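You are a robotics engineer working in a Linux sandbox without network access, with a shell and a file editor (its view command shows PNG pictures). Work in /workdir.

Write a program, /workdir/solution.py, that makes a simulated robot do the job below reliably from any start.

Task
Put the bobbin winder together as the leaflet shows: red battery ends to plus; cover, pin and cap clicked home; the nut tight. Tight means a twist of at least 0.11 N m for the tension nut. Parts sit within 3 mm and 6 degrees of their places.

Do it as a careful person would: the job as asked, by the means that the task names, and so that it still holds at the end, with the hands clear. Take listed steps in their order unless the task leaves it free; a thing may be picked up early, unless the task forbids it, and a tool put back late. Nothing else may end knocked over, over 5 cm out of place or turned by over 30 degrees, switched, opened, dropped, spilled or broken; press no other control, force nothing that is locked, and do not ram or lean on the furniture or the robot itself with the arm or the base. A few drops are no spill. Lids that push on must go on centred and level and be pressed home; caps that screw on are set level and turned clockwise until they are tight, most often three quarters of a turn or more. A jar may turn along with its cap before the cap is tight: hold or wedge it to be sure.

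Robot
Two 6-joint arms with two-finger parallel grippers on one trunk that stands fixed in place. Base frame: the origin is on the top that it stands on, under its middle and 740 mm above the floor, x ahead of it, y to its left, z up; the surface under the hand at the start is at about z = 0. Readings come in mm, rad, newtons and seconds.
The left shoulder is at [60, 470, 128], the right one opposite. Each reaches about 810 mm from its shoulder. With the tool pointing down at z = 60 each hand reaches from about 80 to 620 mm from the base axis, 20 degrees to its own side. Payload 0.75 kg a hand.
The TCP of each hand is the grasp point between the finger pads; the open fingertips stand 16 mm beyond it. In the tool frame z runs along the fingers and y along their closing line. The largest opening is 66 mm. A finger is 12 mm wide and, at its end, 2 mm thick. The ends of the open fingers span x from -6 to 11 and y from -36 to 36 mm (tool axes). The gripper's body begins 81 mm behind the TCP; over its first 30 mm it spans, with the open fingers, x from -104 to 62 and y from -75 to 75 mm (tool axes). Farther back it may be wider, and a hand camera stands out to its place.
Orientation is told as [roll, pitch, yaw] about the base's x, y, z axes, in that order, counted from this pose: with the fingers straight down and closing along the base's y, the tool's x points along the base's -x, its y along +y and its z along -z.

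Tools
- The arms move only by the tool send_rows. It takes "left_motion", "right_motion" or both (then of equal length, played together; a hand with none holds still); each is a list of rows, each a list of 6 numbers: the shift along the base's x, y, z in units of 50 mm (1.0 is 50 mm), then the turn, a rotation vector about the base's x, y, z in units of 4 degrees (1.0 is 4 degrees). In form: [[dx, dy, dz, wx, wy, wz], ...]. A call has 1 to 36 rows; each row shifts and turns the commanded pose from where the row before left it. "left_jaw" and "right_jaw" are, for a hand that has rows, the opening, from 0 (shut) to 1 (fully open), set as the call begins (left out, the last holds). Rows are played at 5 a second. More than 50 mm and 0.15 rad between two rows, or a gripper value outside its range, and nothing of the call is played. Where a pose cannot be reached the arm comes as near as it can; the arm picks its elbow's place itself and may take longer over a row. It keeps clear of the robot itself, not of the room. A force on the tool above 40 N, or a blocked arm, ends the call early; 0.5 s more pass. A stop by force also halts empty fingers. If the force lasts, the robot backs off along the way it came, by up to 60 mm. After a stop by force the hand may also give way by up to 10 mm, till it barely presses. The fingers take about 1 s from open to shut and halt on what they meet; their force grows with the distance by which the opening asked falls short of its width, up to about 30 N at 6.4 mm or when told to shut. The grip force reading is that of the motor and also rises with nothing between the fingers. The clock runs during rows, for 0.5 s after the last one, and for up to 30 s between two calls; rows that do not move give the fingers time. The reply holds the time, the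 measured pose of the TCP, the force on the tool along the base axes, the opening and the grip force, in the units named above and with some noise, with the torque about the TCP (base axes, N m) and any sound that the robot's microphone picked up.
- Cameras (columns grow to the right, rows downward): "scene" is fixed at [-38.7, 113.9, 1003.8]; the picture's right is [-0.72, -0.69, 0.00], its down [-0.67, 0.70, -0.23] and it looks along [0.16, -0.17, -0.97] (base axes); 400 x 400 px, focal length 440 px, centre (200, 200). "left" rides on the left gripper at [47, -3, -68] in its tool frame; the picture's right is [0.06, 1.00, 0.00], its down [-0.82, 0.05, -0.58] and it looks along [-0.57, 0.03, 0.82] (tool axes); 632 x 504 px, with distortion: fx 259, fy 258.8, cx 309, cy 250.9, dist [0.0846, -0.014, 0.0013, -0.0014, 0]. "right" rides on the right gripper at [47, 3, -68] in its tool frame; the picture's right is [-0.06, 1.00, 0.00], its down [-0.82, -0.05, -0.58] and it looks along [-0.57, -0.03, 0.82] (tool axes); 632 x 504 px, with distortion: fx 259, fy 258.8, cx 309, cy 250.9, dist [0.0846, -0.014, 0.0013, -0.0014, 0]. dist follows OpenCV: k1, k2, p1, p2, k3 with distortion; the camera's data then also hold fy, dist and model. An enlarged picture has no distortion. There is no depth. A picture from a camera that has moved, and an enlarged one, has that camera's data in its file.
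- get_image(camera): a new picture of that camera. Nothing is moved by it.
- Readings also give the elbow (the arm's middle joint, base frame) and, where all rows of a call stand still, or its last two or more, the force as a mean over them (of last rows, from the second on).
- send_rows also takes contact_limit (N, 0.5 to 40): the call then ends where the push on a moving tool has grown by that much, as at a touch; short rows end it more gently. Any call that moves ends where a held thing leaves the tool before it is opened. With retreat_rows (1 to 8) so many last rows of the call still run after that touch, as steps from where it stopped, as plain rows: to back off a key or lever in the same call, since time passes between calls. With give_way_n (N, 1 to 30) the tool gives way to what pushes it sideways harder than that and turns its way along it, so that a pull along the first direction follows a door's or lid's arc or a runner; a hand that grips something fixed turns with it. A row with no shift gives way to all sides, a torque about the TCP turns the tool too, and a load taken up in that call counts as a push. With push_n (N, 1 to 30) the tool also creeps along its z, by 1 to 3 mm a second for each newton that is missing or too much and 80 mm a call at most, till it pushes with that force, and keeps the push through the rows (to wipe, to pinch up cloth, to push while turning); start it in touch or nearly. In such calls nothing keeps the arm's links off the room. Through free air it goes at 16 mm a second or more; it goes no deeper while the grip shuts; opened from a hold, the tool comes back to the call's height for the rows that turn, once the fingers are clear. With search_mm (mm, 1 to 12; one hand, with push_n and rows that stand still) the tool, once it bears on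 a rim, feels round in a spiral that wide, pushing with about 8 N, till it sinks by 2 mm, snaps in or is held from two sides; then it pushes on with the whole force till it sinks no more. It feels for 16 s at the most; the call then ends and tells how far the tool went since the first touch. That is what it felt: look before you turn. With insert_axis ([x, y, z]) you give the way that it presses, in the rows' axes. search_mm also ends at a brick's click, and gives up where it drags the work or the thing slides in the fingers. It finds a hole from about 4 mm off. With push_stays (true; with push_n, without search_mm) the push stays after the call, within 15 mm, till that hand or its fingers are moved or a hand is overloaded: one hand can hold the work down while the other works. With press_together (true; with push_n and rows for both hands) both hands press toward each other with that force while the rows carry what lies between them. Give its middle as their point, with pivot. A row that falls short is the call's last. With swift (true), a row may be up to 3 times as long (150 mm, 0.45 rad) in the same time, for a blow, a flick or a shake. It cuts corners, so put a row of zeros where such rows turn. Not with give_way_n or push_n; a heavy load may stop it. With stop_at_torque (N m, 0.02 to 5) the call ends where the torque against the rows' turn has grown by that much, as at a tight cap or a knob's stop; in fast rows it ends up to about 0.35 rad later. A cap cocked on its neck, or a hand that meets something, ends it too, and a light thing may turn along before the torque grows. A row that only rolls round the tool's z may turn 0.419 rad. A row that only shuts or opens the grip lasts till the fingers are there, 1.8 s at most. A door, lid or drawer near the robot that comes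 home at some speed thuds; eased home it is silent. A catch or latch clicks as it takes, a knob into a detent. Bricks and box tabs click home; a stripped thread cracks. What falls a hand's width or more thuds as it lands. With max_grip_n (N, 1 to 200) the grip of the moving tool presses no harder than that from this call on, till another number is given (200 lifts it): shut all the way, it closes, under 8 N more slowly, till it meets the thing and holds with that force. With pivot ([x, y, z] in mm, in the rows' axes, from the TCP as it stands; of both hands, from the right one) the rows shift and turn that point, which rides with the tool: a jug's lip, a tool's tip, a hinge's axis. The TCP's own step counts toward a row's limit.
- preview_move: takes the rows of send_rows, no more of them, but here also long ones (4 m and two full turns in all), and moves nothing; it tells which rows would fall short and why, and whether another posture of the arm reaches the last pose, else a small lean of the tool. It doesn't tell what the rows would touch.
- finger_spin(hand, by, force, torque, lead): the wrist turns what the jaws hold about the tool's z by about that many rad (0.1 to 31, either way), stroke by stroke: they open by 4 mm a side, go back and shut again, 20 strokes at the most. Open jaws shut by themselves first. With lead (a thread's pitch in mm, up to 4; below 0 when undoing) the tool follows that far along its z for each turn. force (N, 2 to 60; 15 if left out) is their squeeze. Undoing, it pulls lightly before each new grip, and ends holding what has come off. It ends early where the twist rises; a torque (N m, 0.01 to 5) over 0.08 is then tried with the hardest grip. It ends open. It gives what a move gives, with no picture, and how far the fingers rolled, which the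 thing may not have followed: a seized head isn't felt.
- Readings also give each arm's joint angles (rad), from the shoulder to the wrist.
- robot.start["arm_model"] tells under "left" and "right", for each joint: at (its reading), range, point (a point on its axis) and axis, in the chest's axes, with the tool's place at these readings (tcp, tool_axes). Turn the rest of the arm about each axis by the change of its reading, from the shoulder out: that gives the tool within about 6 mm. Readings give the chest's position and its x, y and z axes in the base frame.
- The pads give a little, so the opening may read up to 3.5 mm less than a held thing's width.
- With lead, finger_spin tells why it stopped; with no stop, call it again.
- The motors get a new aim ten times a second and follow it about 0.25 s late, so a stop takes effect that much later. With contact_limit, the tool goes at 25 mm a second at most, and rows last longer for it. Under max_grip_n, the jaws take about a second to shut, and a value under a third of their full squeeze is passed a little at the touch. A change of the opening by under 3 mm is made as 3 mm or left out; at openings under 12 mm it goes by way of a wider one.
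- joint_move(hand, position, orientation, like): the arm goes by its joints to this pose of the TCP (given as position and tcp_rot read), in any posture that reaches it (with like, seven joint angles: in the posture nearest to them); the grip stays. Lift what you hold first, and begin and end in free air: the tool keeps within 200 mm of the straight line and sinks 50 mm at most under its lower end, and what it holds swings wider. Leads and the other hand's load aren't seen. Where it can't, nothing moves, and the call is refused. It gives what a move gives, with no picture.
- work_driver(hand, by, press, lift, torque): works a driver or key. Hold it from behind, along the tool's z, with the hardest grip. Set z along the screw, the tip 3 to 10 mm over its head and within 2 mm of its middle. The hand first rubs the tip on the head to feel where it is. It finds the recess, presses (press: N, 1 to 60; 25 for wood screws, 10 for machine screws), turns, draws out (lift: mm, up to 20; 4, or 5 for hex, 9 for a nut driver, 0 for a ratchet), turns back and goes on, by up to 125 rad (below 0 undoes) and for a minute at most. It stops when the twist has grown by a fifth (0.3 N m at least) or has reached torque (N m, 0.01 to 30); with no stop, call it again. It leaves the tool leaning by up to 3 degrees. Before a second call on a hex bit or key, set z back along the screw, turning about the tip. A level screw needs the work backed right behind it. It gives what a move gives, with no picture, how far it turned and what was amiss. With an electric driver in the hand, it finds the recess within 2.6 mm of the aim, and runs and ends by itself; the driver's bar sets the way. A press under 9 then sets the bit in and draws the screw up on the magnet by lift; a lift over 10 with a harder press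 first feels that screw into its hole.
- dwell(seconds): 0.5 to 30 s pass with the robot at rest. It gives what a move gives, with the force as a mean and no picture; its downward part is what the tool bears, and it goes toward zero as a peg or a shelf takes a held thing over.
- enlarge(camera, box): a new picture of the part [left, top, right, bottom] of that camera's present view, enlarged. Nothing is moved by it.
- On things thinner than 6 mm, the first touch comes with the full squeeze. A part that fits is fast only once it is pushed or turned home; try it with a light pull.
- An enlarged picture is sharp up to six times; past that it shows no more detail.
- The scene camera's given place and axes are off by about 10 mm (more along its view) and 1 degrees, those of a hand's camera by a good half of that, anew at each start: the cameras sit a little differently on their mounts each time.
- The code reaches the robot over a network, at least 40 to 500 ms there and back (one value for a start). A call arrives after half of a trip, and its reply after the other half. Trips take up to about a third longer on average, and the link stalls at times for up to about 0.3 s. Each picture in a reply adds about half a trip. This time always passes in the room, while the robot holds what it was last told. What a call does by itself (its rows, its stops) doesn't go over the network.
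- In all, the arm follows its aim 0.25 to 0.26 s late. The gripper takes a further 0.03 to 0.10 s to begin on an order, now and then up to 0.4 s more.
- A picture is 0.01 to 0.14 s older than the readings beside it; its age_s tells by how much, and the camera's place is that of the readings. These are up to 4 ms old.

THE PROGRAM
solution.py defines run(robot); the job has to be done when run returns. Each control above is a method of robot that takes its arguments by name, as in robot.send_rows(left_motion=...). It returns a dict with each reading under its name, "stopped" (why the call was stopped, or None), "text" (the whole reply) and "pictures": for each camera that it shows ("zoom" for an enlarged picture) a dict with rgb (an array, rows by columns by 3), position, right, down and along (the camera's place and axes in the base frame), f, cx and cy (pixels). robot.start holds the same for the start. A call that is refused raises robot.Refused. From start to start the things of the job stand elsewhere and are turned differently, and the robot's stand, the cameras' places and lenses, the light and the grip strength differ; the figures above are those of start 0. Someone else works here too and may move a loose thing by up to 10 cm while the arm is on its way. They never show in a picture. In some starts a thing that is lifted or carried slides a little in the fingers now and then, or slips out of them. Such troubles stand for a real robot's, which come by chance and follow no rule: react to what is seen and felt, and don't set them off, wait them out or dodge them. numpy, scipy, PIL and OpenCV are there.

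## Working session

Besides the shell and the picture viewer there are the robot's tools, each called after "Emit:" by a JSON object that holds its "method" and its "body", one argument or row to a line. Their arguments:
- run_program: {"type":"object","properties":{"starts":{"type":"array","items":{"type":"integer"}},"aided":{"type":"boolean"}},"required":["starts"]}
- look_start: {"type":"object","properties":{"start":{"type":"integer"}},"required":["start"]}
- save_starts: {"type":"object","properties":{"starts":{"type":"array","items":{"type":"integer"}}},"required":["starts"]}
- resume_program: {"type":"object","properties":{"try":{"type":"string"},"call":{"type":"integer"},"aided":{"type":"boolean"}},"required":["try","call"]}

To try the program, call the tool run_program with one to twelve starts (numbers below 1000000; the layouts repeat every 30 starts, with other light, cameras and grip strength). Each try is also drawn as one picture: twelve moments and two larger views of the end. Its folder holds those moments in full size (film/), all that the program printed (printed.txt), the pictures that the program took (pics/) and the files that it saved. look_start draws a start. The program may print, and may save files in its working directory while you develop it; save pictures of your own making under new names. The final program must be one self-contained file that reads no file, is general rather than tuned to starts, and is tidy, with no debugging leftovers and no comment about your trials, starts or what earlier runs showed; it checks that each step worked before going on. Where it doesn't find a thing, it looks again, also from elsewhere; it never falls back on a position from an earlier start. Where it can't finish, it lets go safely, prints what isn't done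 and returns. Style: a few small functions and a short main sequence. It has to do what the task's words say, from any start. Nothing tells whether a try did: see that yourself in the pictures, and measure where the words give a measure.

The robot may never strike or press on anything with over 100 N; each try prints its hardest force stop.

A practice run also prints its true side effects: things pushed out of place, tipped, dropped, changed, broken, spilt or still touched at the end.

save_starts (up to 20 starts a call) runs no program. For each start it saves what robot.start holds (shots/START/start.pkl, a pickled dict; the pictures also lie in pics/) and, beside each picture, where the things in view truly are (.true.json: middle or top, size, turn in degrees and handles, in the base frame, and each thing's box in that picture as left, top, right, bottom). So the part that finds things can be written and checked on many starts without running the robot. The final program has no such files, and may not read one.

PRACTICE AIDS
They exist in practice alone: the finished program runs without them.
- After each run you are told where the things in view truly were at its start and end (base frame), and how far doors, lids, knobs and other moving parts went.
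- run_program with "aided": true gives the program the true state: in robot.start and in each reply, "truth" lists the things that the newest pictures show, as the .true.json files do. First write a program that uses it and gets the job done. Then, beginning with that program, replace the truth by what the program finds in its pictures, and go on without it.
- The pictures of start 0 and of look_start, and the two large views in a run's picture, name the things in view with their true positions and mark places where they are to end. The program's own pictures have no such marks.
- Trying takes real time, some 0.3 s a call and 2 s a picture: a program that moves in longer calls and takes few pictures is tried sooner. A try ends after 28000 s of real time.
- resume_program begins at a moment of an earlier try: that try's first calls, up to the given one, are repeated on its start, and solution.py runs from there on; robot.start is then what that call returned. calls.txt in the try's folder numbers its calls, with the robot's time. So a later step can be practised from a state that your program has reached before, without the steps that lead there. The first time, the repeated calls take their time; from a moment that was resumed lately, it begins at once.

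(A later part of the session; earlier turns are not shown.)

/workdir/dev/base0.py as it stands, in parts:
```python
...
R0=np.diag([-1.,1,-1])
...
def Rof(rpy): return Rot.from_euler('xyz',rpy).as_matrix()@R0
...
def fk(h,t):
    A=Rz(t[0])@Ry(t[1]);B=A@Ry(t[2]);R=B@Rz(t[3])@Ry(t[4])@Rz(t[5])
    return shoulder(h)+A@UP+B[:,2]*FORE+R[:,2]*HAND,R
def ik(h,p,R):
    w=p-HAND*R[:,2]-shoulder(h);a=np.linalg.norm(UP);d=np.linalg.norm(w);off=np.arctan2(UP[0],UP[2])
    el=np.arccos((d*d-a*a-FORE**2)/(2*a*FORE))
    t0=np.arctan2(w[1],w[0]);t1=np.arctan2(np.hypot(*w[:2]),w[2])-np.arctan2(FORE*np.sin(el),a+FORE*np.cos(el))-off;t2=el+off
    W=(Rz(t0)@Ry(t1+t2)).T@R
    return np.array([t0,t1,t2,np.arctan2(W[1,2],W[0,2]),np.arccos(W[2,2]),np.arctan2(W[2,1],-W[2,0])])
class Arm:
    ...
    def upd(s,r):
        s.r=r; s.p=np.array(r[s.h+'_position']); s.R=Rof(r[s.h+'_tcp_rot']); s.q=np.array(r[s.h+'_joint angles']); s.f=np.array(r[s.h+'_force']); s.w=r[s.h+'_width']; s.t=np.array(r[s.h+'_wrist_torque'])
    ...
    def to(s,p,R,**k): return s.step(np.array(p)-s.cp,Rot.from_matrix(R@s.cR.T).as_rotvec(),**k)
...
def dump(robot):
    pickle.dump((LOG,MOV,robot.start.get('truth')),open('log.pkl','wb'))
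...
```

```bash
cd /workdir; ls; ls dev runs tools; cat dev/base0.py
```

```text
dev
pics
runs
shots
solution.py
start0
tools
view
dev:
Pbody.pkl
Ptray.pkl
b_body.py
b_fing.py
b_fing2.py
b_fing3.py
b_tray.py
b_tray2.py
base0.py
bundle.py
cal.pkl
cal.py
cal2.py
e1.py
e2.py
e3.py
e4.py
kin.py
models.py
mounts.pkl
rect.py
rect2.py
vis.py

runs:
003_start5
004_start8
005_start7
006_start26
007_start26
008_start24
009_start10
009_start17
009_start23

tools:
mont.py
tab.py
import numpy as np, cv2, pickle, time
from scipy.spatial.transform import Rotation as Rot
np.set_printoptions(precision=2,suppress=True,linewidth=200)
R0=np.diag([-1.,1,-1])
LOG=[];MOV=[]
def Rof(rpy): return Rot.from_euler('xyz',rpy).as_matrix()@R0
def rv(v): return Rot.from_rotvec(v).as_matrix()
def Rz(a): return rv([0,0,a])
def Ry(a): return rv([0,a,0])
UP=np.array([59.55,0,300]);FORE=300.;HAND=199.8
def shoulder(h): return np.array([60,470. if h=='left' else -470.,128])
def fk(h,t):
    A=Rz(t[0])@Ry(t[1]);B=A@Ry(t[2]);R=B@Rz(t[3])@Ry(t[4])@Rz(t[5])
    return shoulder(h)+A@UP+B[:,2]*FORE+R[:,2]*HAND,R
def ik(h,p,R):
    w=p-HAND*R[:,2]-shoulder(h);a=np.linalg.norm(UP);d=np.linalg.norm(w);off=np.arctan2(UP[0],UP[2])
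    el=np.arccos((d*d-a*a-FORE**2)/(2*a*FORE))
    t0=np.arctan2(w[1],w[0]);t1=np.arctan2(np.hypot(*w[:2]),w[2])-np.arctan2(FORE*np.sin(el),a+FORE*np.cos(el))-off;t2=el+off
    W=(Rz(t0)@Ry(t1+t2)).T@R
    return np.array([t0,t1,t2,np.arctan2(W[1,2],W[0,2]),np.arccos(W[2,2]),np.arctan2(W[2,1],-W[2,0])])
class Arm:
    def __init__(s,robot,h):
        s.robot,s.h=robot,h; s.upd(robot.start); s.cp,s.cR=s.p.copy(),s.R.copy()
    def upd(s,r):
        s.r=r; s.p=np.array(r[s.h+'_position']); s.R=Rof(r[s.h+'_tcp_rot']); s.q=np.array(r[s.h+'_joint angles']); s.f=np.array(r[s.h+'_force']); s.w=r[s.h+'_width']; s.t=np.array(r[s.h+'_wrist_torque'])
    def rows(s,rows,jaw=None,tag='',**k):
        a={s.h+'_motion':[list(map(float,r)) for r in rows]}
        if jaw is not None: a[s.h+'_jaw']=jaw
        r=s.robot.send_rows(**a,**k); s.upd(r)
        for w in rows:
            s.cp=s.cp+np.array(w[:3])*50; s.cR=rv(np.radians(w[3:])*4)@s.cR
        MOV.append(dict(h=s.h,cp=s.cp,cR=s.cR,p=s.p,R=s.R,q=s.q,f=s.f,t=s.t,tag=tag,text=r['text'],w=s.w))
        extra=[l for l in r['text'].split('\n') if not l.startswith(('left','right','chest','time_s'))]
        if r['stopped'] or extra: print('STOP',r['stopped'],extra)
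        return r
    def step(s,d,w=(0,0,0),n=None,still=0,**k):
        d=np.array(d,float);w=np.array(w,float)
        n=n or int(max(1,np.ceil(np.linalg.norm(d)/30),np.ceil(np.linalg.norm(w)/0.12)))
        return s.rows([list(d/n/50)+list(np.degrees(w)/n/4)]*n+[[0]*6]*still,**k)
    def to(s,p,R,**k): return s.step(np.array(p)-s.cp,Rot.from_matrix(R@s.cR.T).as_rotvec(),**k)
    def go(s,p,rpy=(0,0,0),**k): return s.to(p,Rof(np.radians(rpy)),**k)
    def pic(s,tag=''):
        r=s.robot.get_image(camera=s.h); c=dict(r['pictures'][s.h]); c.update(hand=s.h,q=s.q,p=s.p,R=s.R,w=s.w,f_=s.f,t_=s.t,tag=tag,truth=r.get('truth'),cp=s.cp,cR=s.cR); LOG.append(c); return c
    def zoom(s,box,tag=''):
        r=s.robot.enlarge(camera=s.h,box=box); c=dict(r['pictures']['zoom']); c.update(hand=s.h,q=s.q,p=s.p,R=s.R,w=s.w,tag=tag,box=box); LOG.append(c); return c
    def err(s): return s.p-s.cp, np.degrees(Rot.from_matrix(s.R@s.cR.T).as_rotvec())
def thing(robot,n,i=0): return [t for t in robot.start['truth'] if n in t['name']][i]
def dump(robot):
    pickle.dump((LOG,MOV,robot.start.get('truth')),open('log.pkl','wb'))
def run(robot):
    try: main(robot)
    finally: dump(robot)
```

```bash
cd /workdir; cat dev/vis.py; cat dev/models.py; cat dev/b_tray.py | head -80
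```

```text
import numpy as np, cv2
from scipy.spatial import ConvexHull
from scipy.spatial.transform import Rotation as Rot
def rv(v): return Rot.from_rotvec(v).as_matrix()
def pose(R=np.eye(3),p=(0,0,0)):
    T=np.eye(4);T[:3,:3]=R;T[:3,3]=p;return T
def tw(x): return pose(rv(x[3:]),x[:3])
def app(T,X): return X@T[:3,:3].T+T[:3,3]
inv=np.linalg.inv
def flat(x,y,z,yaw): return pose(rv([0,0,yaw]),(x,y,z))
TINT=dict(teal=(-1,.5,.5),yellow=(.5,.5,-1),red=(1,-.5,-.5),blue=(-1,0,1),wood=(1,0,-1),black=(-.2,-.2,-.2),white=(.6,0,0),metal=(0,0,0))
class Piece:
    def __init__(s,colour,verts,seen=True):
        s.colour=colour;s.v=np.array(verts,float);s.seen=seen
        h=ConvexHull(s.v);s.planes=h.equations;s.mid=s.v.mean(0);s.rad=np.linalg.norm(s.v-s.mid,axis=1).max()
        f,k=np.nonzero(h.neighbors>np.arange(len(h.simplices))[:,None])
        s.faces=np.c_[f,h.neighbors[f,k]];s.ends=np.c_[h.simplices[f,(k+1)%3],h.simplices[f,(k+2)%3]]
        s.walls=np.unique(h.equations.round(6),axis=0)
    def hit(s,eye,X):
        d=(X-eye)@s.walls[:,:3].T;o=s.walls[:,:3]@eye+s.walls[:,3]
        with np.errstate(all='ignore'): t=-o/d
        a=np.where(d<0,t,0).max(1);b=np.where(d>0,t,np.inf).min(1)
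        return np.where(a<b,a,np.inf)
def lathe(c,prof,at=(0,0),n=32,**k):
    a=np.arange(n)*2*np.pi/n;g=2/(1+np.cos(np.pi/n))
    return Piece(c,[(at[0]+g*r*np.cos(t),at[1]+g*r*np.sin(t),z) for r,z in prof for t in a],**k)
def box(c,mid,size,bevel=0,**k):
    sg=np.array([(i,j,l) for i in(-1,1) for j in(-1,1) for l in(-1,1)])
    D=np.array([(1,0,0),(0,1,0),(0,0,1),(1,1,0),(1,0,1),(0,1,1),(1,1,1)],float);D/=np.linalg.norm(D,axis=1)[:,None]
    return Piece(c,[np.array(mid)+g*(np.array(size)/2-bevel+bevel*d) for g in sg for d in(D if bevel else D[:1])],**k)
class View:
    def __init__(s,c):
        s.c=c;s.rgb=np.asarray(c['rgb']).astype(np.float32);s.f=np.array([c['f'],c.get('fy',c['f'])]);s.mid=np.array([c['cx'],c['cy']])-.5
        s.dist=np.array(c.get('dist',np.zeros(5)));s.told=pose(np.c_[c['right'],c['down'],c['along']],c['position'])
        u,_,vt=np.linalg.svd(s.told[:3,:3]);s.told[:3,:3]=u@vt
        s.size=np.array(s.rgb.shape[1::-1]);s.sm=cv2.GaussianBlur(s.rgb,(0,0),.6)
    def project(s,P):
        z=np.maximum(P[...,2:],1e-3);q=np.clip(P[...,:2]/z,-1.6,1.6);x,y=q[...,0],q[...,1];r=x*x+y*y;k1,k2,p1,p2,k3=s.dist
        g=1+r*(k1+r*(k2+r*k3))
        return np.stack([x*g+2*p1*x*y+p2*(r+2*x*x),y*g+p1*(r+2*y*y)+2*p2*x*y],-1)*s.f+s.mid
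    def ray(s,u):
        K=np.array([[s.f[0],0,s.mid[0]],[0,s.f[1],s.mid[1]],[0,0,1]])
        q=cv2.undistortPoints(np.array(u,float).reshape(-1,1,2),K,s.dist).reshape(-1,2)
        return np.c_[q,np.ones(len(q))]
    def inside(s,u,m=3): return ((u>m)&(u<s.size-1-m)).all(-1)
    def sample(s,u):
        u=u.astype(np.float32);return cv2.remap(s.sm,u[...,0],u[...,1],cv2.INTER_LINEAR,borderMode=cv2.BORDER_REPLICATE)
def outline(view,model,T,step=4,blockers=()):
    eye=inv(T)[:3,3];out=[]
    for k,p in enumerate(model):
        if not p.seen: continue
        front=p.planes[:,:3]@eye+p.planes[:,3]>0
        e=p.ends[front[p.faces[:,0]]!=front[p.faces[:,1]]]
        if not len(e): continue
        a,b=p.v[e[:,0]],p.v[e[:,1]]
        N=np.cross(a-eye,b-eye);L=np.linalg.norm(N,axis=1);N/=L[:,None]
        N*=np.sign(((a-p.mid)*N).sum(1))[:,None]
        cum=np.r_[0,np.cumsum(L/np.linalg.norm(a-eye,axis=1)/np.linalg.norm(b-eye,axis=1)*view.f[0])]
        n=int(np.clip(cum[-1]/step,12,400));t=(np.arange(n)+.5)/n*cum[-1];i=np.searchsorted(cum,t)-1
        X=a[i]+(b-a)[i]*((t-cum[i])/np.diff(cum)[i])[:,None];N=N[i]
        ok=view.inside(view.project(app(T,X)))&(app(T,X)[:,2]>5)
        X,N=X[ok],N[ok];Y=X+N*.3;ok=np.ones(len(X),bool);lim=1-.5/np.linalg.norm(X-eye,axis=1)
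        for q in model:
            if q is not p: ok&=q.hit(eye,Y)>(1e9 if q.colour==p.colour else lim)
        for mod,Tb in blockers:
            M=inv(Tb)@T
            for q in mod: ok&=q.hit(app(M,eye),app(M,Y))>lim
        out.append(np.c_[X,N,np.tile(TINT[p.colour],(len(X),1)),np.full(len(X),k)][ok])
    return np.vstack(out) if out else np.zeros((0,10))
def edges(view,S,T,reach):
    u=view.project(app(T,S[:,:3]));tan=np.cross(S[:,3:6],S[:,:3]-inv(T)[:3,3]);tan/=np.linalg.norm(tan,axis=1)[:,None]
    d=view.project(app(T,S[:,:3]+.05*tan))-u;n=np.c_[-d[:,1],d[:,0]];n/=np.linalg.norm(n,axis=1)[:,None]
    n*=np.sign(((view.project(app(T,S[:,:3]+.05*S[:,3:6]))-u)*n).sum(1))[:,None]
    t=np.arange(-reach-2,reach+2.1,.5)
    C=view.sample(u[:,None]+n[:,None]*t[:,None]);Lg=np.log(C+12)
    D=Lg[:,:-4]-Lg[:,4:];sc=(D*S[:,None,6:9]).sum(2);metal=~S[:,6:9].any(1);sc[metal]=np.abs(D[metal].mean(2))*.6
    g=np.linalg.norm(C[:,:-4]-C[:,4:],axis=2);tt=t[2:-2]
    peak=(g[:,1:-1]>=g[:,:-2])&(g[:,1:-1]>g[:,2:])
    sc=np.minimum(sc[:,1:-1],.25)*peak*np.exp(-.5*(tt[1:-1]/reach)**2)
    j=sc.argmax(1);i=np.arange(len(S));a,b,c=g[i,j],g[i,j+1],g[i,j+2]
    off=tt[j+1]+.25*(a-c)/np.minimum(a-2*b+c,-1e-6)*peak[i,j]
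    return u+n*off[:,None],n,np.clip((sc[i,j]-.02)/.08,0,1)
def fit(view,model,T,sig=(20,20,20,.1,.1,.1),reaches=(12,8,5,3,2),blockers=(),step=4,noise=1.):
    x=np.zeros(6);W=np.diag(1/np.array(sig,float)**2);I=np.eye(6)*1e-4
    for reach in reaches:
        S=outline(view,model,T@tw(x),step,blockers)
        if len(S)<8: return T,0,None
        u,n,w=edges(view,S,T@tw(x),reach)
        res=lambda x:((view.project(app(T@tw(x),S[:,:3]))-u)*n).sum(1)
        for it in range(4):
            r=res(x);J=np.stack([(res(x+d)-r)/1e-4 for d in I],1)
            k=w/(1+(r/(reach*.5*.6**it+.3))**2)**2/noise**2
            H=J.T@(J*k[:,None])+W;x=x-np.linalg.solve(H,J.T@(k*r)+W@x)
    r=res(x)
    return T@tw(x),float((w*(np.abs(r)<1)).mean()),dict(S=S,u=u,n=n,w=w,r=r,H=H)
def draw(view,items,z=2):
    im=cv2.resize(np.ascontiguousarray(view.rgb.astype(np.uint8)[...,::-1]),None,fx=z,fy=z,interpolation=cv2.INTER_CUBIC)
    for model,T in items:
        for u in view.project(app(T,outline(view,model,T,3)[:,:3])): cv2.circle(im,tuple(np.round(((u+.5)*z-.5)*8).astype(int)),6,(255,0,255),-1,cv2.LINE_AA,3)
    return im
from vis import *
def body():
    H=36
    m=[box('white',(0,0,18),(240,140,36),4),lathe('teal',[(11,36),(11,49.4),(10.4,50)],(-80.2,10)),lathe('teal',[(10,36),(10,46)],(-5,-34)),lathe('teal',[(9,36),(9,46)],(75,-34)),
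       lathe('metal',[(3,46),(3,82.5),(2,84)],(-5,-34)),lathe('metal',[(3,46),(3,60.5),(2,62)],(75,-34))]
    m+=[box('black',(40+a,36+b,39.5),(5.8,2.9,7),.4) for a in(-47,-8.8,8.8,47) for b in(-9.15,9.15)]
    m+=[box('metal',(40+a,36,42),(4,14,12),.6) for a in(-55.8,0,55.8)]
    for a in(0,-55.8): m+=[box('black',(54.6+a,16.1,H),(8.1,3.5,.1)),box('black',(80.7+a,13.8,H),(7.8,2.7,.1)),box('black',(80.7+a,13.8,H),(2.7,7.8,.1))]
    return m
def tray(TL=280,TW=260,rw=4,rh=13,**k):
    m=[box('wood',(0,s*(TW-rw)/2,(rh+8)/2),(TL,rw,rh-8)) for s in(-1,1)]+[box('wood',(s*(TL-rw)/2,0,(rh+8)/2),(rw,TW,rh-8)) for s in(-1,1)]
    m+=[box('wood',(0,s*(TW-.1)/2,4),(TL,.1,8)) for s in(-1,1)]+[box('wood',(s*(TL-.1)/2,0,4),(.1,TW,8)) for s in(-1,1)]+[box('grey',(0,0,3.9),(TL-1,TW-1,7.8),seen=False)]
    return m
from bundle import *
sys.path.insert(0,'tools');from mont import mont
P=dict(TL=280,TW=260,rw=4,rh=14,hr=10,hh=25,pr=2.2,ph=14,crl=30,crw=4,crh=11,crg=9,
 rr=23,rz0=15,rz1=22,rhole=5.2,dr=12.5,dr2=10.5,dz0=16,dz1=20,dhole=4,br=12.5,bz0=14,bz1=25,bhole=4,bf=1.2,
 nr=13.3,nz0=13,nz1=23,nhole=4,nx=46,ny=3,sr=6,sz=22,sx=2,sy=-1,kr=20,kz0=15,kz1=19,khr=8,kz2=31,khole=5,
 qr=19,qz=56,qf=3,qcore=17.5,qhole=5,qx=-2,qy=-152,cl=123,cw=29,ch=27,cx=50,cy=-65,pinr=3.5,pinz=106,ar=7,a0=-115,a1=-83,a2=-66)
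def lie(p,y,z): return p.v[:,[2,0,1]]+[0,y,z]
def make(P,parts=True):
    globals().update(P)
    m=[box('wood',(0,s*(TW-rw)/2,rh/2),(TL,rw,rh)) for s in(-1,1)]+[box('wood',(s*(TL-rw)/2,0,rh/2),(rw,TW,rh)) for s in(-1,1)]+[box('grey',(0,0,4),(TL-2*rw,TW-2*rw,8),seen=False)]
    m+=[lathe('wood',[(hr,8),(hr,hh)],(100,90))]+[lathe('wood',[(pr,8),(pr,ph)],(x,25)) for x in(0,50)]
    m+=[box('wood',(-90,y+s*crg,(crh+8)/2),(crl,crw,crh-8)) for y in(-35,-90) for s in(-1,1)]
    m+=[lathe('yellow',[(rr-.8,rz0),(rr,rz0+.8),(rr,rz1-.8),(rr-.8,rz1)],(-35,90)),lathe('metal',[(rhole,rz1),(rhole,rz1+.01)],(-35,90))]
    for x in(-100,-50): m+=[lathe('metal',[(dr2,dz0),(dr,(dz0+dz1)/2),(dr2,dz1)],(x,25)),lathe('black',[(dhole,dz1),(dhole,dz1+.01)],(x,25))]
    m+=[lathe('blue',[(br,bz0),(br,bz0+bf)],(100,25)),lathe('blue',[(br,bz1-bf),(br,bz1)],(100,25)),lathe('black',[(bhole,bz1),(bhole,bz1+.01)],(100,25))]
    for y in(-35,-90): m+=[vis.Piece('black',lie(lathe('black',[(ar,a0),(ar,a1)]),y,15)),vis.Piece('red',lie(lathe('red',[(ar,a1),(ar,a2)]),y,15))]
    m+=[lathe('metal',[(pinr,hh),(pinr,pinz-1),(pinr-1,pinz)],(100,90))]
    if parts:
        m+=[lathe('black',[(nr,nz0),(nr,nz1-.6),(nr-.6,nz1)],(nx,ny)),lathe('metal',[(nhole,nz1),(nhole,nz1+.01)],(nx,ny)),lathe('metal',[(sr,8),(sr,sz)],(sx,sy))]
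        m+=[lathe('teal',[(kr,kz0),(kr,kz1-.8),(kr-.8,kz1)],(-100,90)),lathe('metal',[(khr,kz1),(khr,kz2-.8),(khr-.8,kz2)],(-100,90)),lathe('black',[(khole,kz2),(khole,kz2+.01)],(-100,90))]
        m+=[lathe('white',[(qr,0),(qr,qf)],(qx,qy)),lathe('red',[(qcore,qf),(qcore,qz-qf)],(qx,qy)),lathe('white',[(qr,qz-qf),(qr,qz)],(qx,qy)),lathe('black',[(qhole,qz),(qhole,qz+.01)],(qx,qy))]
        m+=[box('teal',(cx,cy,(ch+8)/2),(cl,cw,ch-8))]
    return m
if __name__=='__main__':
    shots=[];model=make(P)
    LOG,MOV,T=load('008_start24');B=[t for t in T if 'tray' in t['name']][0];TB=flat(*B['centre'][:2],0,np.radians(B['yaw']))
    D=np.eye(4)
    for i,c in enumerate(LOG):
        if c['hand']!='right' or 'box' in c: continue
        v=View(c);T1,q,_=fit(v,model,D@inv(v.told)@TB,reaches=(30,20,15,8,5));T1,q,_=fit(v,model,T1,reaches=(5,3,2));print(f'{q:.2f}',end=' ')
        if q>.4: shots.append([[v]+([View(LOG[i+1])] if 'box' in LOG[i+1] else []),T1]);D=T1@inv(TB)@v.told
    P=bundle(make,P,[k for k in P if k not in('TL','TW')],shots,(4,3,2,2,1.5),gs=1)
    pickle.dump(P,open('dev/Ptray.pkl','wb'))
    m=make(P);s=[s for s in shots if len(s[0])>1]
    cv2.imwrite('view/a.png',mont([draw(s[k][0][1],[(m,s[k][1])],.7) for k in range(len(s))],4))
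```

View /workdir/start0/pics/000_scene.png

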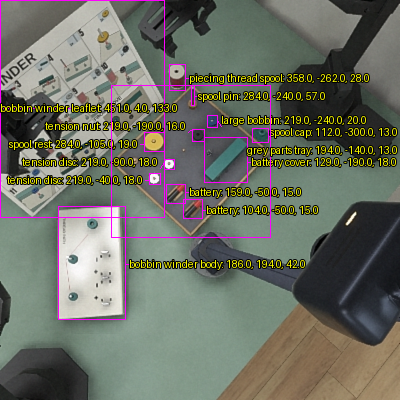

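```bash
cd /workdir; cat dev/b_fing.py; echo ------; cat dev/b_fing2.py; echo ------; cat dev/cal.py; echo -----; cat dev/cal2.py; echo -----; cat dev/e4.py; cat tools/mont.py
```

```text
from bundle import *
sys.path.insert(0,'tools');from mont import mont
def mount(h):
    s=1 if h=='left' else -1
    z=np.array([-.5736,.0349*s,.8184]);x=np.array([.0607*s,.9982,0]);z/=np.linalg.norm(z);x-=z*(x@z);x/=np.linalg.norm(x)
    return pose(np.c_[x,np.cross(z,x),z],[47,-3*s,-68.6])
P=dict(x0=-6,x1=6,t=2,y0=0,xa=-14,xb=14,ya=0,yo=20,xc=-8,xd=8,zt=16)
def fingers(P,w,zb=-10):
    globals().update(P)
    return [vis.Piece('black',[(x,s*(w/2+y),z) for x,y,z in[(x0,y0,zt),(x1,y0,zt),(x0,y0+t,zt),(x1,y0+t,zt),(xa,ya,zb),(xb,ya,zb),(xc,yo,zb),(xd,yo,zb)]]) for s in(-1,1)]
if __name__=='__main__':
    ims=[]
    for run in('009_start10','009_start23'):
        LOG,MOV,T=load(run)
        for c in [c for c in LOG if c['tag']=='finger' and c['hand']=='left']:
            v=View(c)
            if 'box' in c or c['w']<10: ims.append(draw(v,[(fingers(P,c['w']),inv(mount(c['hand'])))],.9))
            print(c['w'],end=' ')
    cv2.imwrite('view/a.png',mont(ims,3))
    print(mount('left'),inv(pose(c['R'],c['p']))@v.told)
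------
from bundle import *
from b_fing import mount
sys.path.insert(0,'tools');from mont import mont
P=dict(x0=-2.6,x1=7.6,t=1.5,y0=.1,xa=-10,ya=2,yo=18,xd=9,zt=16,ws=1.)
def fverts(P,w):
    globals().update(P);zb=-10
    return [np.array([(x,s*(ws*w/2+y),z) for x,y,z in[(x0,y0,zt),(x1,y0,zt),(x0,y0+t,zt),(x1,y0+t,zt),(xa,ya,zb),(12,ya,zb),(-8,yo,zb),(xd,yo,zb)]]) for s in(-1,1)]
def fingers(P,w):
    m=[vis.Piece('black',v) for v in fverts(P,w)]
    return m+[vis.Piece('black',[(x,s*(w/2+y),z) for x,y,z in[(-18,0,-6),(8,0,-6),(-18,26,-8),(14,26,-6),(-30,0,-40),(10,0,-40),(-20,45,-40),(14,45,-40)]],seen=False) for s in(-1,1)]
def shift(v,model,T):
    best=(-1,)
    S=outline(v,model,T,3);u=v.project(app(T,S[:,:3]));n=v.project(app(T,S[:,:3]+S[:,3:6]*.1))-u;n/=np.linalg.norm(n,axis=1)[:,None]
    G=np.array([(x,y,z) for x in np.arange(-12,12.1,1) for y in np.arange(-12,12.1,1) for z in np.arange(-14,14.1,2)])
    U=v.project(app(T,S[::2,:3])[None]+G[:,None]);n=n[::2]
    sc=np.clip(np.log(v.sample(U+2.5*n).mean(2)+12)-np.log(v.sample(U-2.5*n).mean(2)+12),-.3,.5).mean(1)
    return pose(p=G[sc.argmax()])@T
if __name__=='__main__':
  shots=[]
  for run in('009_start10','009_start23','009_start17'):
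    LOG,MOV,T=load(run)
    for h in('left','right'): shots.append([h,[(View(c),c['w']) for c in LOG if c['tag']=='finger' and c['hand']==h]])
  for s in range(40):
    d=pickle.load(open(f'shots/{s}/start.pkl','rb'))
    for h in('left','right'): shots.append([h,[(View(d['pictures'][h]),66.)]])
  for s in shots:
    for v,w in s[1]: v.rgb=None if s is not shots[0] else v.rgb
    v,w=s[1][0];s.append(shift(v,fingers(P,w),inv(mount(s[0]))))
  free=['xa','ya','yo','xd'];ng=len(free)
  for reach in(8,5,3,2,1.5):
    obs=[]
    for h,vs,T in shots:
        o=[]
        for v,w in vs:
            zf=max(1,v.f[0]/259*.6);S=outline(v,fingers(P,w),T,3);u,n,k=edges(v,S,T,int(reach*zf));N,a=planes(v,u,n)
            o.append((w,N,v.f[0]/zf/np.linalg.norm(app(T,S[:,:3]),axis=1),k,S[:,9].astype(int)))
        obs.append(o)
    def res(P,T,o):
        out=[]
        for w,N,sc,k,i in o:
            V=[app(T,x) for x in fverts(P,w)];out.append(np.where(i==0,(N@V[0].T).max(1),(N@V[1].T).max(1))*sc)
        return np.concatenate(out)
    for it in range(3):
        H=np.zeros((ng+6*len(shots),)*2);g=np.zeros(len(H));R=[]
        for s,(o,(h,vs,T)) in enumerate(zip(obs,shots)):
            r=res(P,T,o);J=np.stack([(res({**P,k:P[k]+.001},T,o)-r)/.001 for k in free]+[(res(P,T@tw(d),o)-r)/1e-5 for d in np.eye(6)*1e-5],1)
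            k=np.concatenate([a[3] for a in o])/(1+(r/(reach*.4*.6**it+.2))**2)**2;ix=np.r_[:ng,ng+6*s:ng+6*s+6]
            H[np.ix_(ix,ix)]+=J.T@(J*k[:,None]);g[ix]+=J.T@(k*r);R.append(np.median(abs(r)))
            e=Rot.from_matrix((mount(h)@T)[:3,:3]).as_rotvec();H[ix[-3:],ix[-3:]]+=1/.01**2;g[ix[-3:]]+=e/.01**2
        H[np.diag_indices(len(H))]+=1
        d=-np.linalg.solve(H,g)
        for k,x in zip(free,d): P[k]+=x
        for s in range(len(shots)): shots[s][2]=shots[s][2]@tw(d[ng+6*s:ng+6*s+6])
  print({k:round(float(v),3) for k,v in P.items()},np.percentile(R,[50,90,100]))
  for h in('left','right'):
    E=np.array([np.r_[inv(T)[:3,3],np.degrees(Rot.from_matrix((mount(h)@T)[:3,:3]).as_rotvec())] for hh,vs,T in shots if hh==h]);print(h,E.mean(0),E.std(0),E.min(0),E.max(0),E[:3])
  cv2.imwrite('view/a.png',mont([draw(v,[(fingers(P,w),shots[0][2])],.9) for v,w in [shots[0][1][k] for k in(1,4,5)]],3))
  pickle.dump([(s[0],s[2]) for s in shots[:6]],open('dev/mounts.pkl','wb'))
------
from bundle import *
import models,b_tray
from b_fing2 import fingers
from b_fing import mount
import base0
P=pickle.load(open('dev/Ptray.pkl','rb'));P.update(rw=4,rh=12,rz1=22,dz1=20,bz1=25,bz0=14,dz0=16,rz0=15,pr=2.5)
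TRAY=models.tray(rh=12)+b_tray.make(P,False)[5:];BODY=models.body()
FP={'x0': -2.6, 'x1': 7.6, 't': 1.5, 'y0': 0.1, 'xa': -10.254, 'ya': 1.957, 'yo': 15.135, 'xd': 11.72, 'zt': 16.0, 'ws': 1.0}
def fblock(w): return [Piece('black',[(x,s*(w/2+y),z) for x,y,z in[(-3.5,-.5,17),(8.5,-.5,17),(8.5,2.5,17),(-32,3,-75),(30,3,-75),(25,50,-75),(-20,50,-75)]]) for s in(-1,1)]
def search(v,model,T,G,d):
    S=outline(v,model,T,12);S=S[S[:,6:9].any(1)];S=S[::max(1,len(S)//150)]
    u=v.project(app(T,S[:,:3]));n=v.project(app(T,S[:,:3]+S[:,3:6]*.1))-u;n/=np.linalg.norm(n,axis=1)[:,None]
    M=np.array([T@tw(g) for g in G]);U=v.project(np.einsum('kij,nj->kni',M[:,:3,:3],S[:,:3])+M[:,None,:3,3])
    sc=(np.clip(((np.log(v.sample(U-d*n)+12)-np.log(v.sample(U+d*n)+12))*S[:,6:9]).sum(2),-.2,.2)*v.inside(U)).mean(1)
    return M[np.argsort(-sc)[:40:8]]
G=[(x,y,0,0,0,a) for x in range(-42,43,3) for y in range(-42,43,3) for a in np.radians([-4,-2,0,2,4])]
OUT={}
mounts=pickle.load(open('dev/mounts.pkl','rb'))
for ri,run in enumerate(('009_start10','009_start23','009_start17')):
    LOG,MOV,T=load(run)
    for hi,(h,model,name) in enumerate((('left',BODY,'body'),('right',TRAY,'tray'))):
        B=[t for t in T if name in t['name']][0];TB=flat(*B['centre'][:2],0,np.radians(B['yaw']));Tf=mounts[ri*2+hi][1];o=[]
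        for c in LOG:
            if c['hand']!=h or c['tag']!='cal': continue
            v=View(c);bl=[(fblock(66),Tf)];tool=v.told@inv(mount(h))
            T1,q,_=max([fit(v,model,M,reaches=(12,8,5,3),step=10,blockers=bl) for M in search(v,model,Tf@inv(tool)@TB,G,3)],key=lambda a:a[1])
            T1,q,i=fit(v,model,T1,reaches=(4,2,2),blockers=bl);true=TB@inv(T1)@Tf
            print(f'{q:.2f}',end=' ')
            if q>.6: o.append(dict(tool=tool,true=true,T=T1,H=i['H'],c={k:x for k,x in c.items() if k not in('rgb','truth')},Tf=Tf,TB=TB))
        OUT[run,h]=o;print()
        for a in o[:6]: print('   ',a['tool'][:3,3],a['true'][:3,3]-a['tool'][:3,3],np.degrees(Rot.from_matrix(a['true'][:3,:3]@a['tool'][:3,:3].T).as_rotvec()))
pickle.dump(OUT,open('dev/cal.pkl','wb'))
-----
from bundle import *
from base0 import fk,ik,shoulder
from scipy.optimize import least_squares
OUT=pickle.load(open('dev/cal.pkl','rb'))
def err(A,B): return np.r_[A[:3,3]-B[:3,3],Rot.from_matrix(A[:3,:3]@B[:3,:3].T).as_rotvec()]
def grav(t):
    a=t[1];b=a+t[2];c=b+t[4]
    return np.array([np.sin(a+.196),np.sin(b),np.sin(c)])
def variants(name,x,h,t,a):
    d=np.zeros(6);E=np.eye(4);B=flat(x[0],x[1],0,x[2]/300)
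    x=x[3:]
    if 'j' in name: d+=x[:6]/300;x=x[6:]
    if 't' in name: E=tw(np.r_[x[:3],x[3:6]/100]);x=x[6:]
    if 'r' in name: E=tw(np.r_[0,0,0,x[:3]/100]);x=x[3:]
    if 'g' in name: g=grav(t);d[[1,1,2,4]]+=0;d[1]+=x[0]/300*g[0]+x[1]/300*g[1];d[2]+=x[2]/300*g[1];d[4]+=x[3]/100*g[2];x=x[4:]
    if 's' in name: d+=x[:6]/100*(t-tm);x=x[6:]
    if 'b' in name: d+=x[:6]/300*(ik(h,a['c']['cp'],a['c']['cR'])-t)/.01;x=x[6:]
    p,R=fk(h,t+d);return B@pose(R,p)@E
N=dict(j=6,t=6,r=3,g=4,s=6,b=6)
for (run,h),o in OUT.items():
    th=[ik(h,a['tool'][:3,3],a['tool'][:3,:3]) for a in o];tm=np.mean(th,0);print(run,h)
    for name in('j','t','jr','jt','jtg','jts','jtb'):
        n=3+sum(N[k] for k in name)
        f=lambda x:np.r_[np.concatenate([err(variants(name,x,h,t,a),a['true'])*[1,1,1,150,150,150] for t,a in zip(th,o)]),x[:3]*.5,x[3:]*.03]
        s=least_squares(f,np.zeros(n),loss='soft_l1');r=s.fun[:-n].reshape(-1,6)/[1,1,1,2.618,2.618,2.618]
        print('  ',name.ljust(4),np.sqrt((r**2).mean(0)),np.round(s.x[3:],1) if name in('j','jt','jtg') else '')
-----
def sync(A,p,rpy):
    r=A.robot.joint_move(hand=A.h,position=list(p),orientation=list(np.radians(rpy))); A.upd(r); A.cp=np.array(p,float);A.cR=Rof(np.radians(rpy))
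def main(robot):
    L,R=Arm(robot,'left'),Arm(robot,'right')
    B=thing(robot,'body');b=np.array(B['centre']);t=np.array(thing(robot,'tray')['centre'])
    rng=np.random.default_rng(int(b[0]))
    sync(R,[330,-400,250],(0,0,30)); sync(L,[300,350,200],(0,0,-30))
    for A in L,R:
        for jaw in(1,.6,.3,0.1):
            A.step([0,0,0],jaw=jaw,still=4);A.pic('finger')
            if jaw in(1,.3): A.zoom([185,130,435,330],'finger')
        A.step([0,0,0],jaw=1,still=4)
    for A,c,y0,z0 in(L,b,-50,120),(R,t,60,140):
        for i in range(9):
            yaw=y0+rng.uniform(-80,80);a=np.radians(yaw);z=z0+rng.uniform(0,60)
            p=np.array([c[0]+20*np.cos(a),c[1]+20*np.sin(a),z])+np.r_[rng.uniform(-70,70,2),0];p[0]=np.clip(p[0],170,350)
            if A is R: p[1]=max(p[1],-220)
            A.go(p,(rng.uniform(-6,6),rng.uniform(-6,6),yaw),still=1);A.pic('cal')
            if i%3==0:
                A.step([0,0,-15],still=1);A.pic('cal');A.step([10,10,15],still=1);A.pic('cal')
        if A is L: L.go([250,400,250],(0,0,-30))
import sys,cv2,numpy as np
def mont(ims,cols,size=None):
    if size: ims=[cv2.resize(i,size,interpolation=cv2.INTER_AREA if i.shape[1]>size[0] else cv2.INTER_CUBIC) for i in ims]
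    h=max(i.shape[0] for i in ims);w=max(i.shape[1] for i in ims)
    rows=(len(ims)+cols-1)//cols
    o=np.zeros((rows*h,cols*w,3),np.uint8)
    for k,i in enumerate(ims):
        o[k//cols*h:k//cols*h+i.shape[0],k%cols*w:k%cols*w+i.shape[1]]=i
    return o
if __name__=='__main__':
    out=sys.argv[1];cols=int(sys.argv[2]);sc=float(sys.argv[3])
    ims=[cv2.imread(f) for f in sys.argv[4:]]
    ims=[cv2.resize(i,None,fx=sc,fy=sc,interpolation=cv2.INTER_AREA if sc<1 else cv2.INTER_CUBIC) for i in ims]
    cv2.imwrite(out,mont(ims,cols))
```

View /workdir/start0/pics/000_right.png

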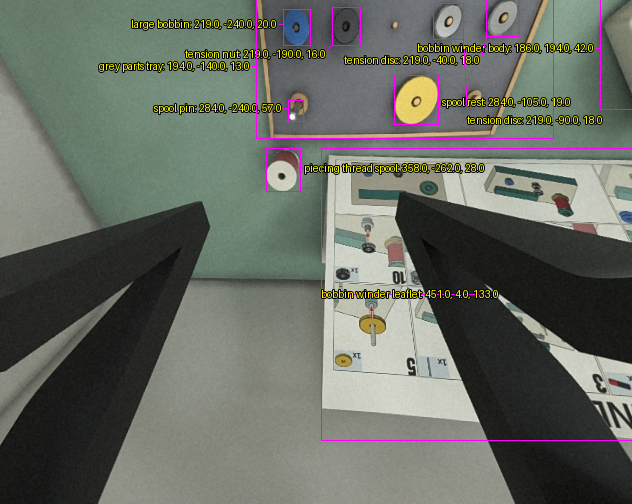

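View /workdir/start0/pics/000_left.png

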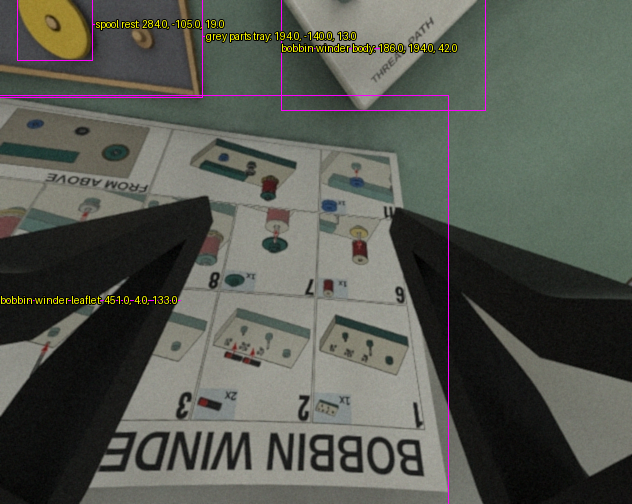

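```bash
cd /workdir; cat > dev/e5.py <<'EOF'
DATA=[]
def jm(A,t):
    p,R=fk(A.h,t);r=A.robot.joint_move(hand=A.h,position=list(p),orientation=list(Rot.from_matrix(R@R0).as_euler('xyz')));A.upd(r);A.cp,A.cR=p,R
    return r
def th(A): return ik(A.h,A.p,A.R)
def cmd(A,t,tag,n=1,still=1,**k):
    t0=th(A);p,R=fk(A.h,t);r=A.to(p,R,n=n,still=still,**k)
    DATA.append(dict(h=A.h,c=t,t0=t0,t=th(A),q=A.q,f=A.f,m=A.t,tag=tag,time=r['time_s']))
def main(robot):
    L,R=Arm(robot,'left'),Arm(robot,'right')
    jm(R,ik('right',np.array([330,-400,280.]),Rof([0,0,.5])))
    for k,p in enumerate(([250,200,160],[150,30,160.],[200,280,170])):
        t=ik('left',np.array(p,float),Rof([0,0,-1.2]));r=jm(L,t);print(r['time_s'],list(r.keys()),r['pictures'].keys() if r.get('pictures') else None,(t-th(L))*1000)
        # staircase in all the joints at once
        for sgn in(1,-1,1,-1):
            for i in range(14):
                t=t+sgn*np.array([1.5,-4,2.5,2,2,2])/1000;cmd(L,t,('stair',k,sgn))
        t0=L.r['time_s'];r=jm(L,t+np.array([15,-40,25,20,20,20])/1000);print('jm short',r['time_s']-t0,(ik('left',L.cp,L.cR)-th(L))*1000,r['text'][:60])
        for i in range(3):
            r=robot.dwell(seconds=2);L.upd(r);print('  dwell',(ik('left',L.cp,L.cR)-th(L))*1000,L.f,L.t)
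    pickle.dump(DATA,open('data.pkl','wb'))
EOF
cat dev/base0.py dev/e5.py > solution.py
```

```text
(no output)
```

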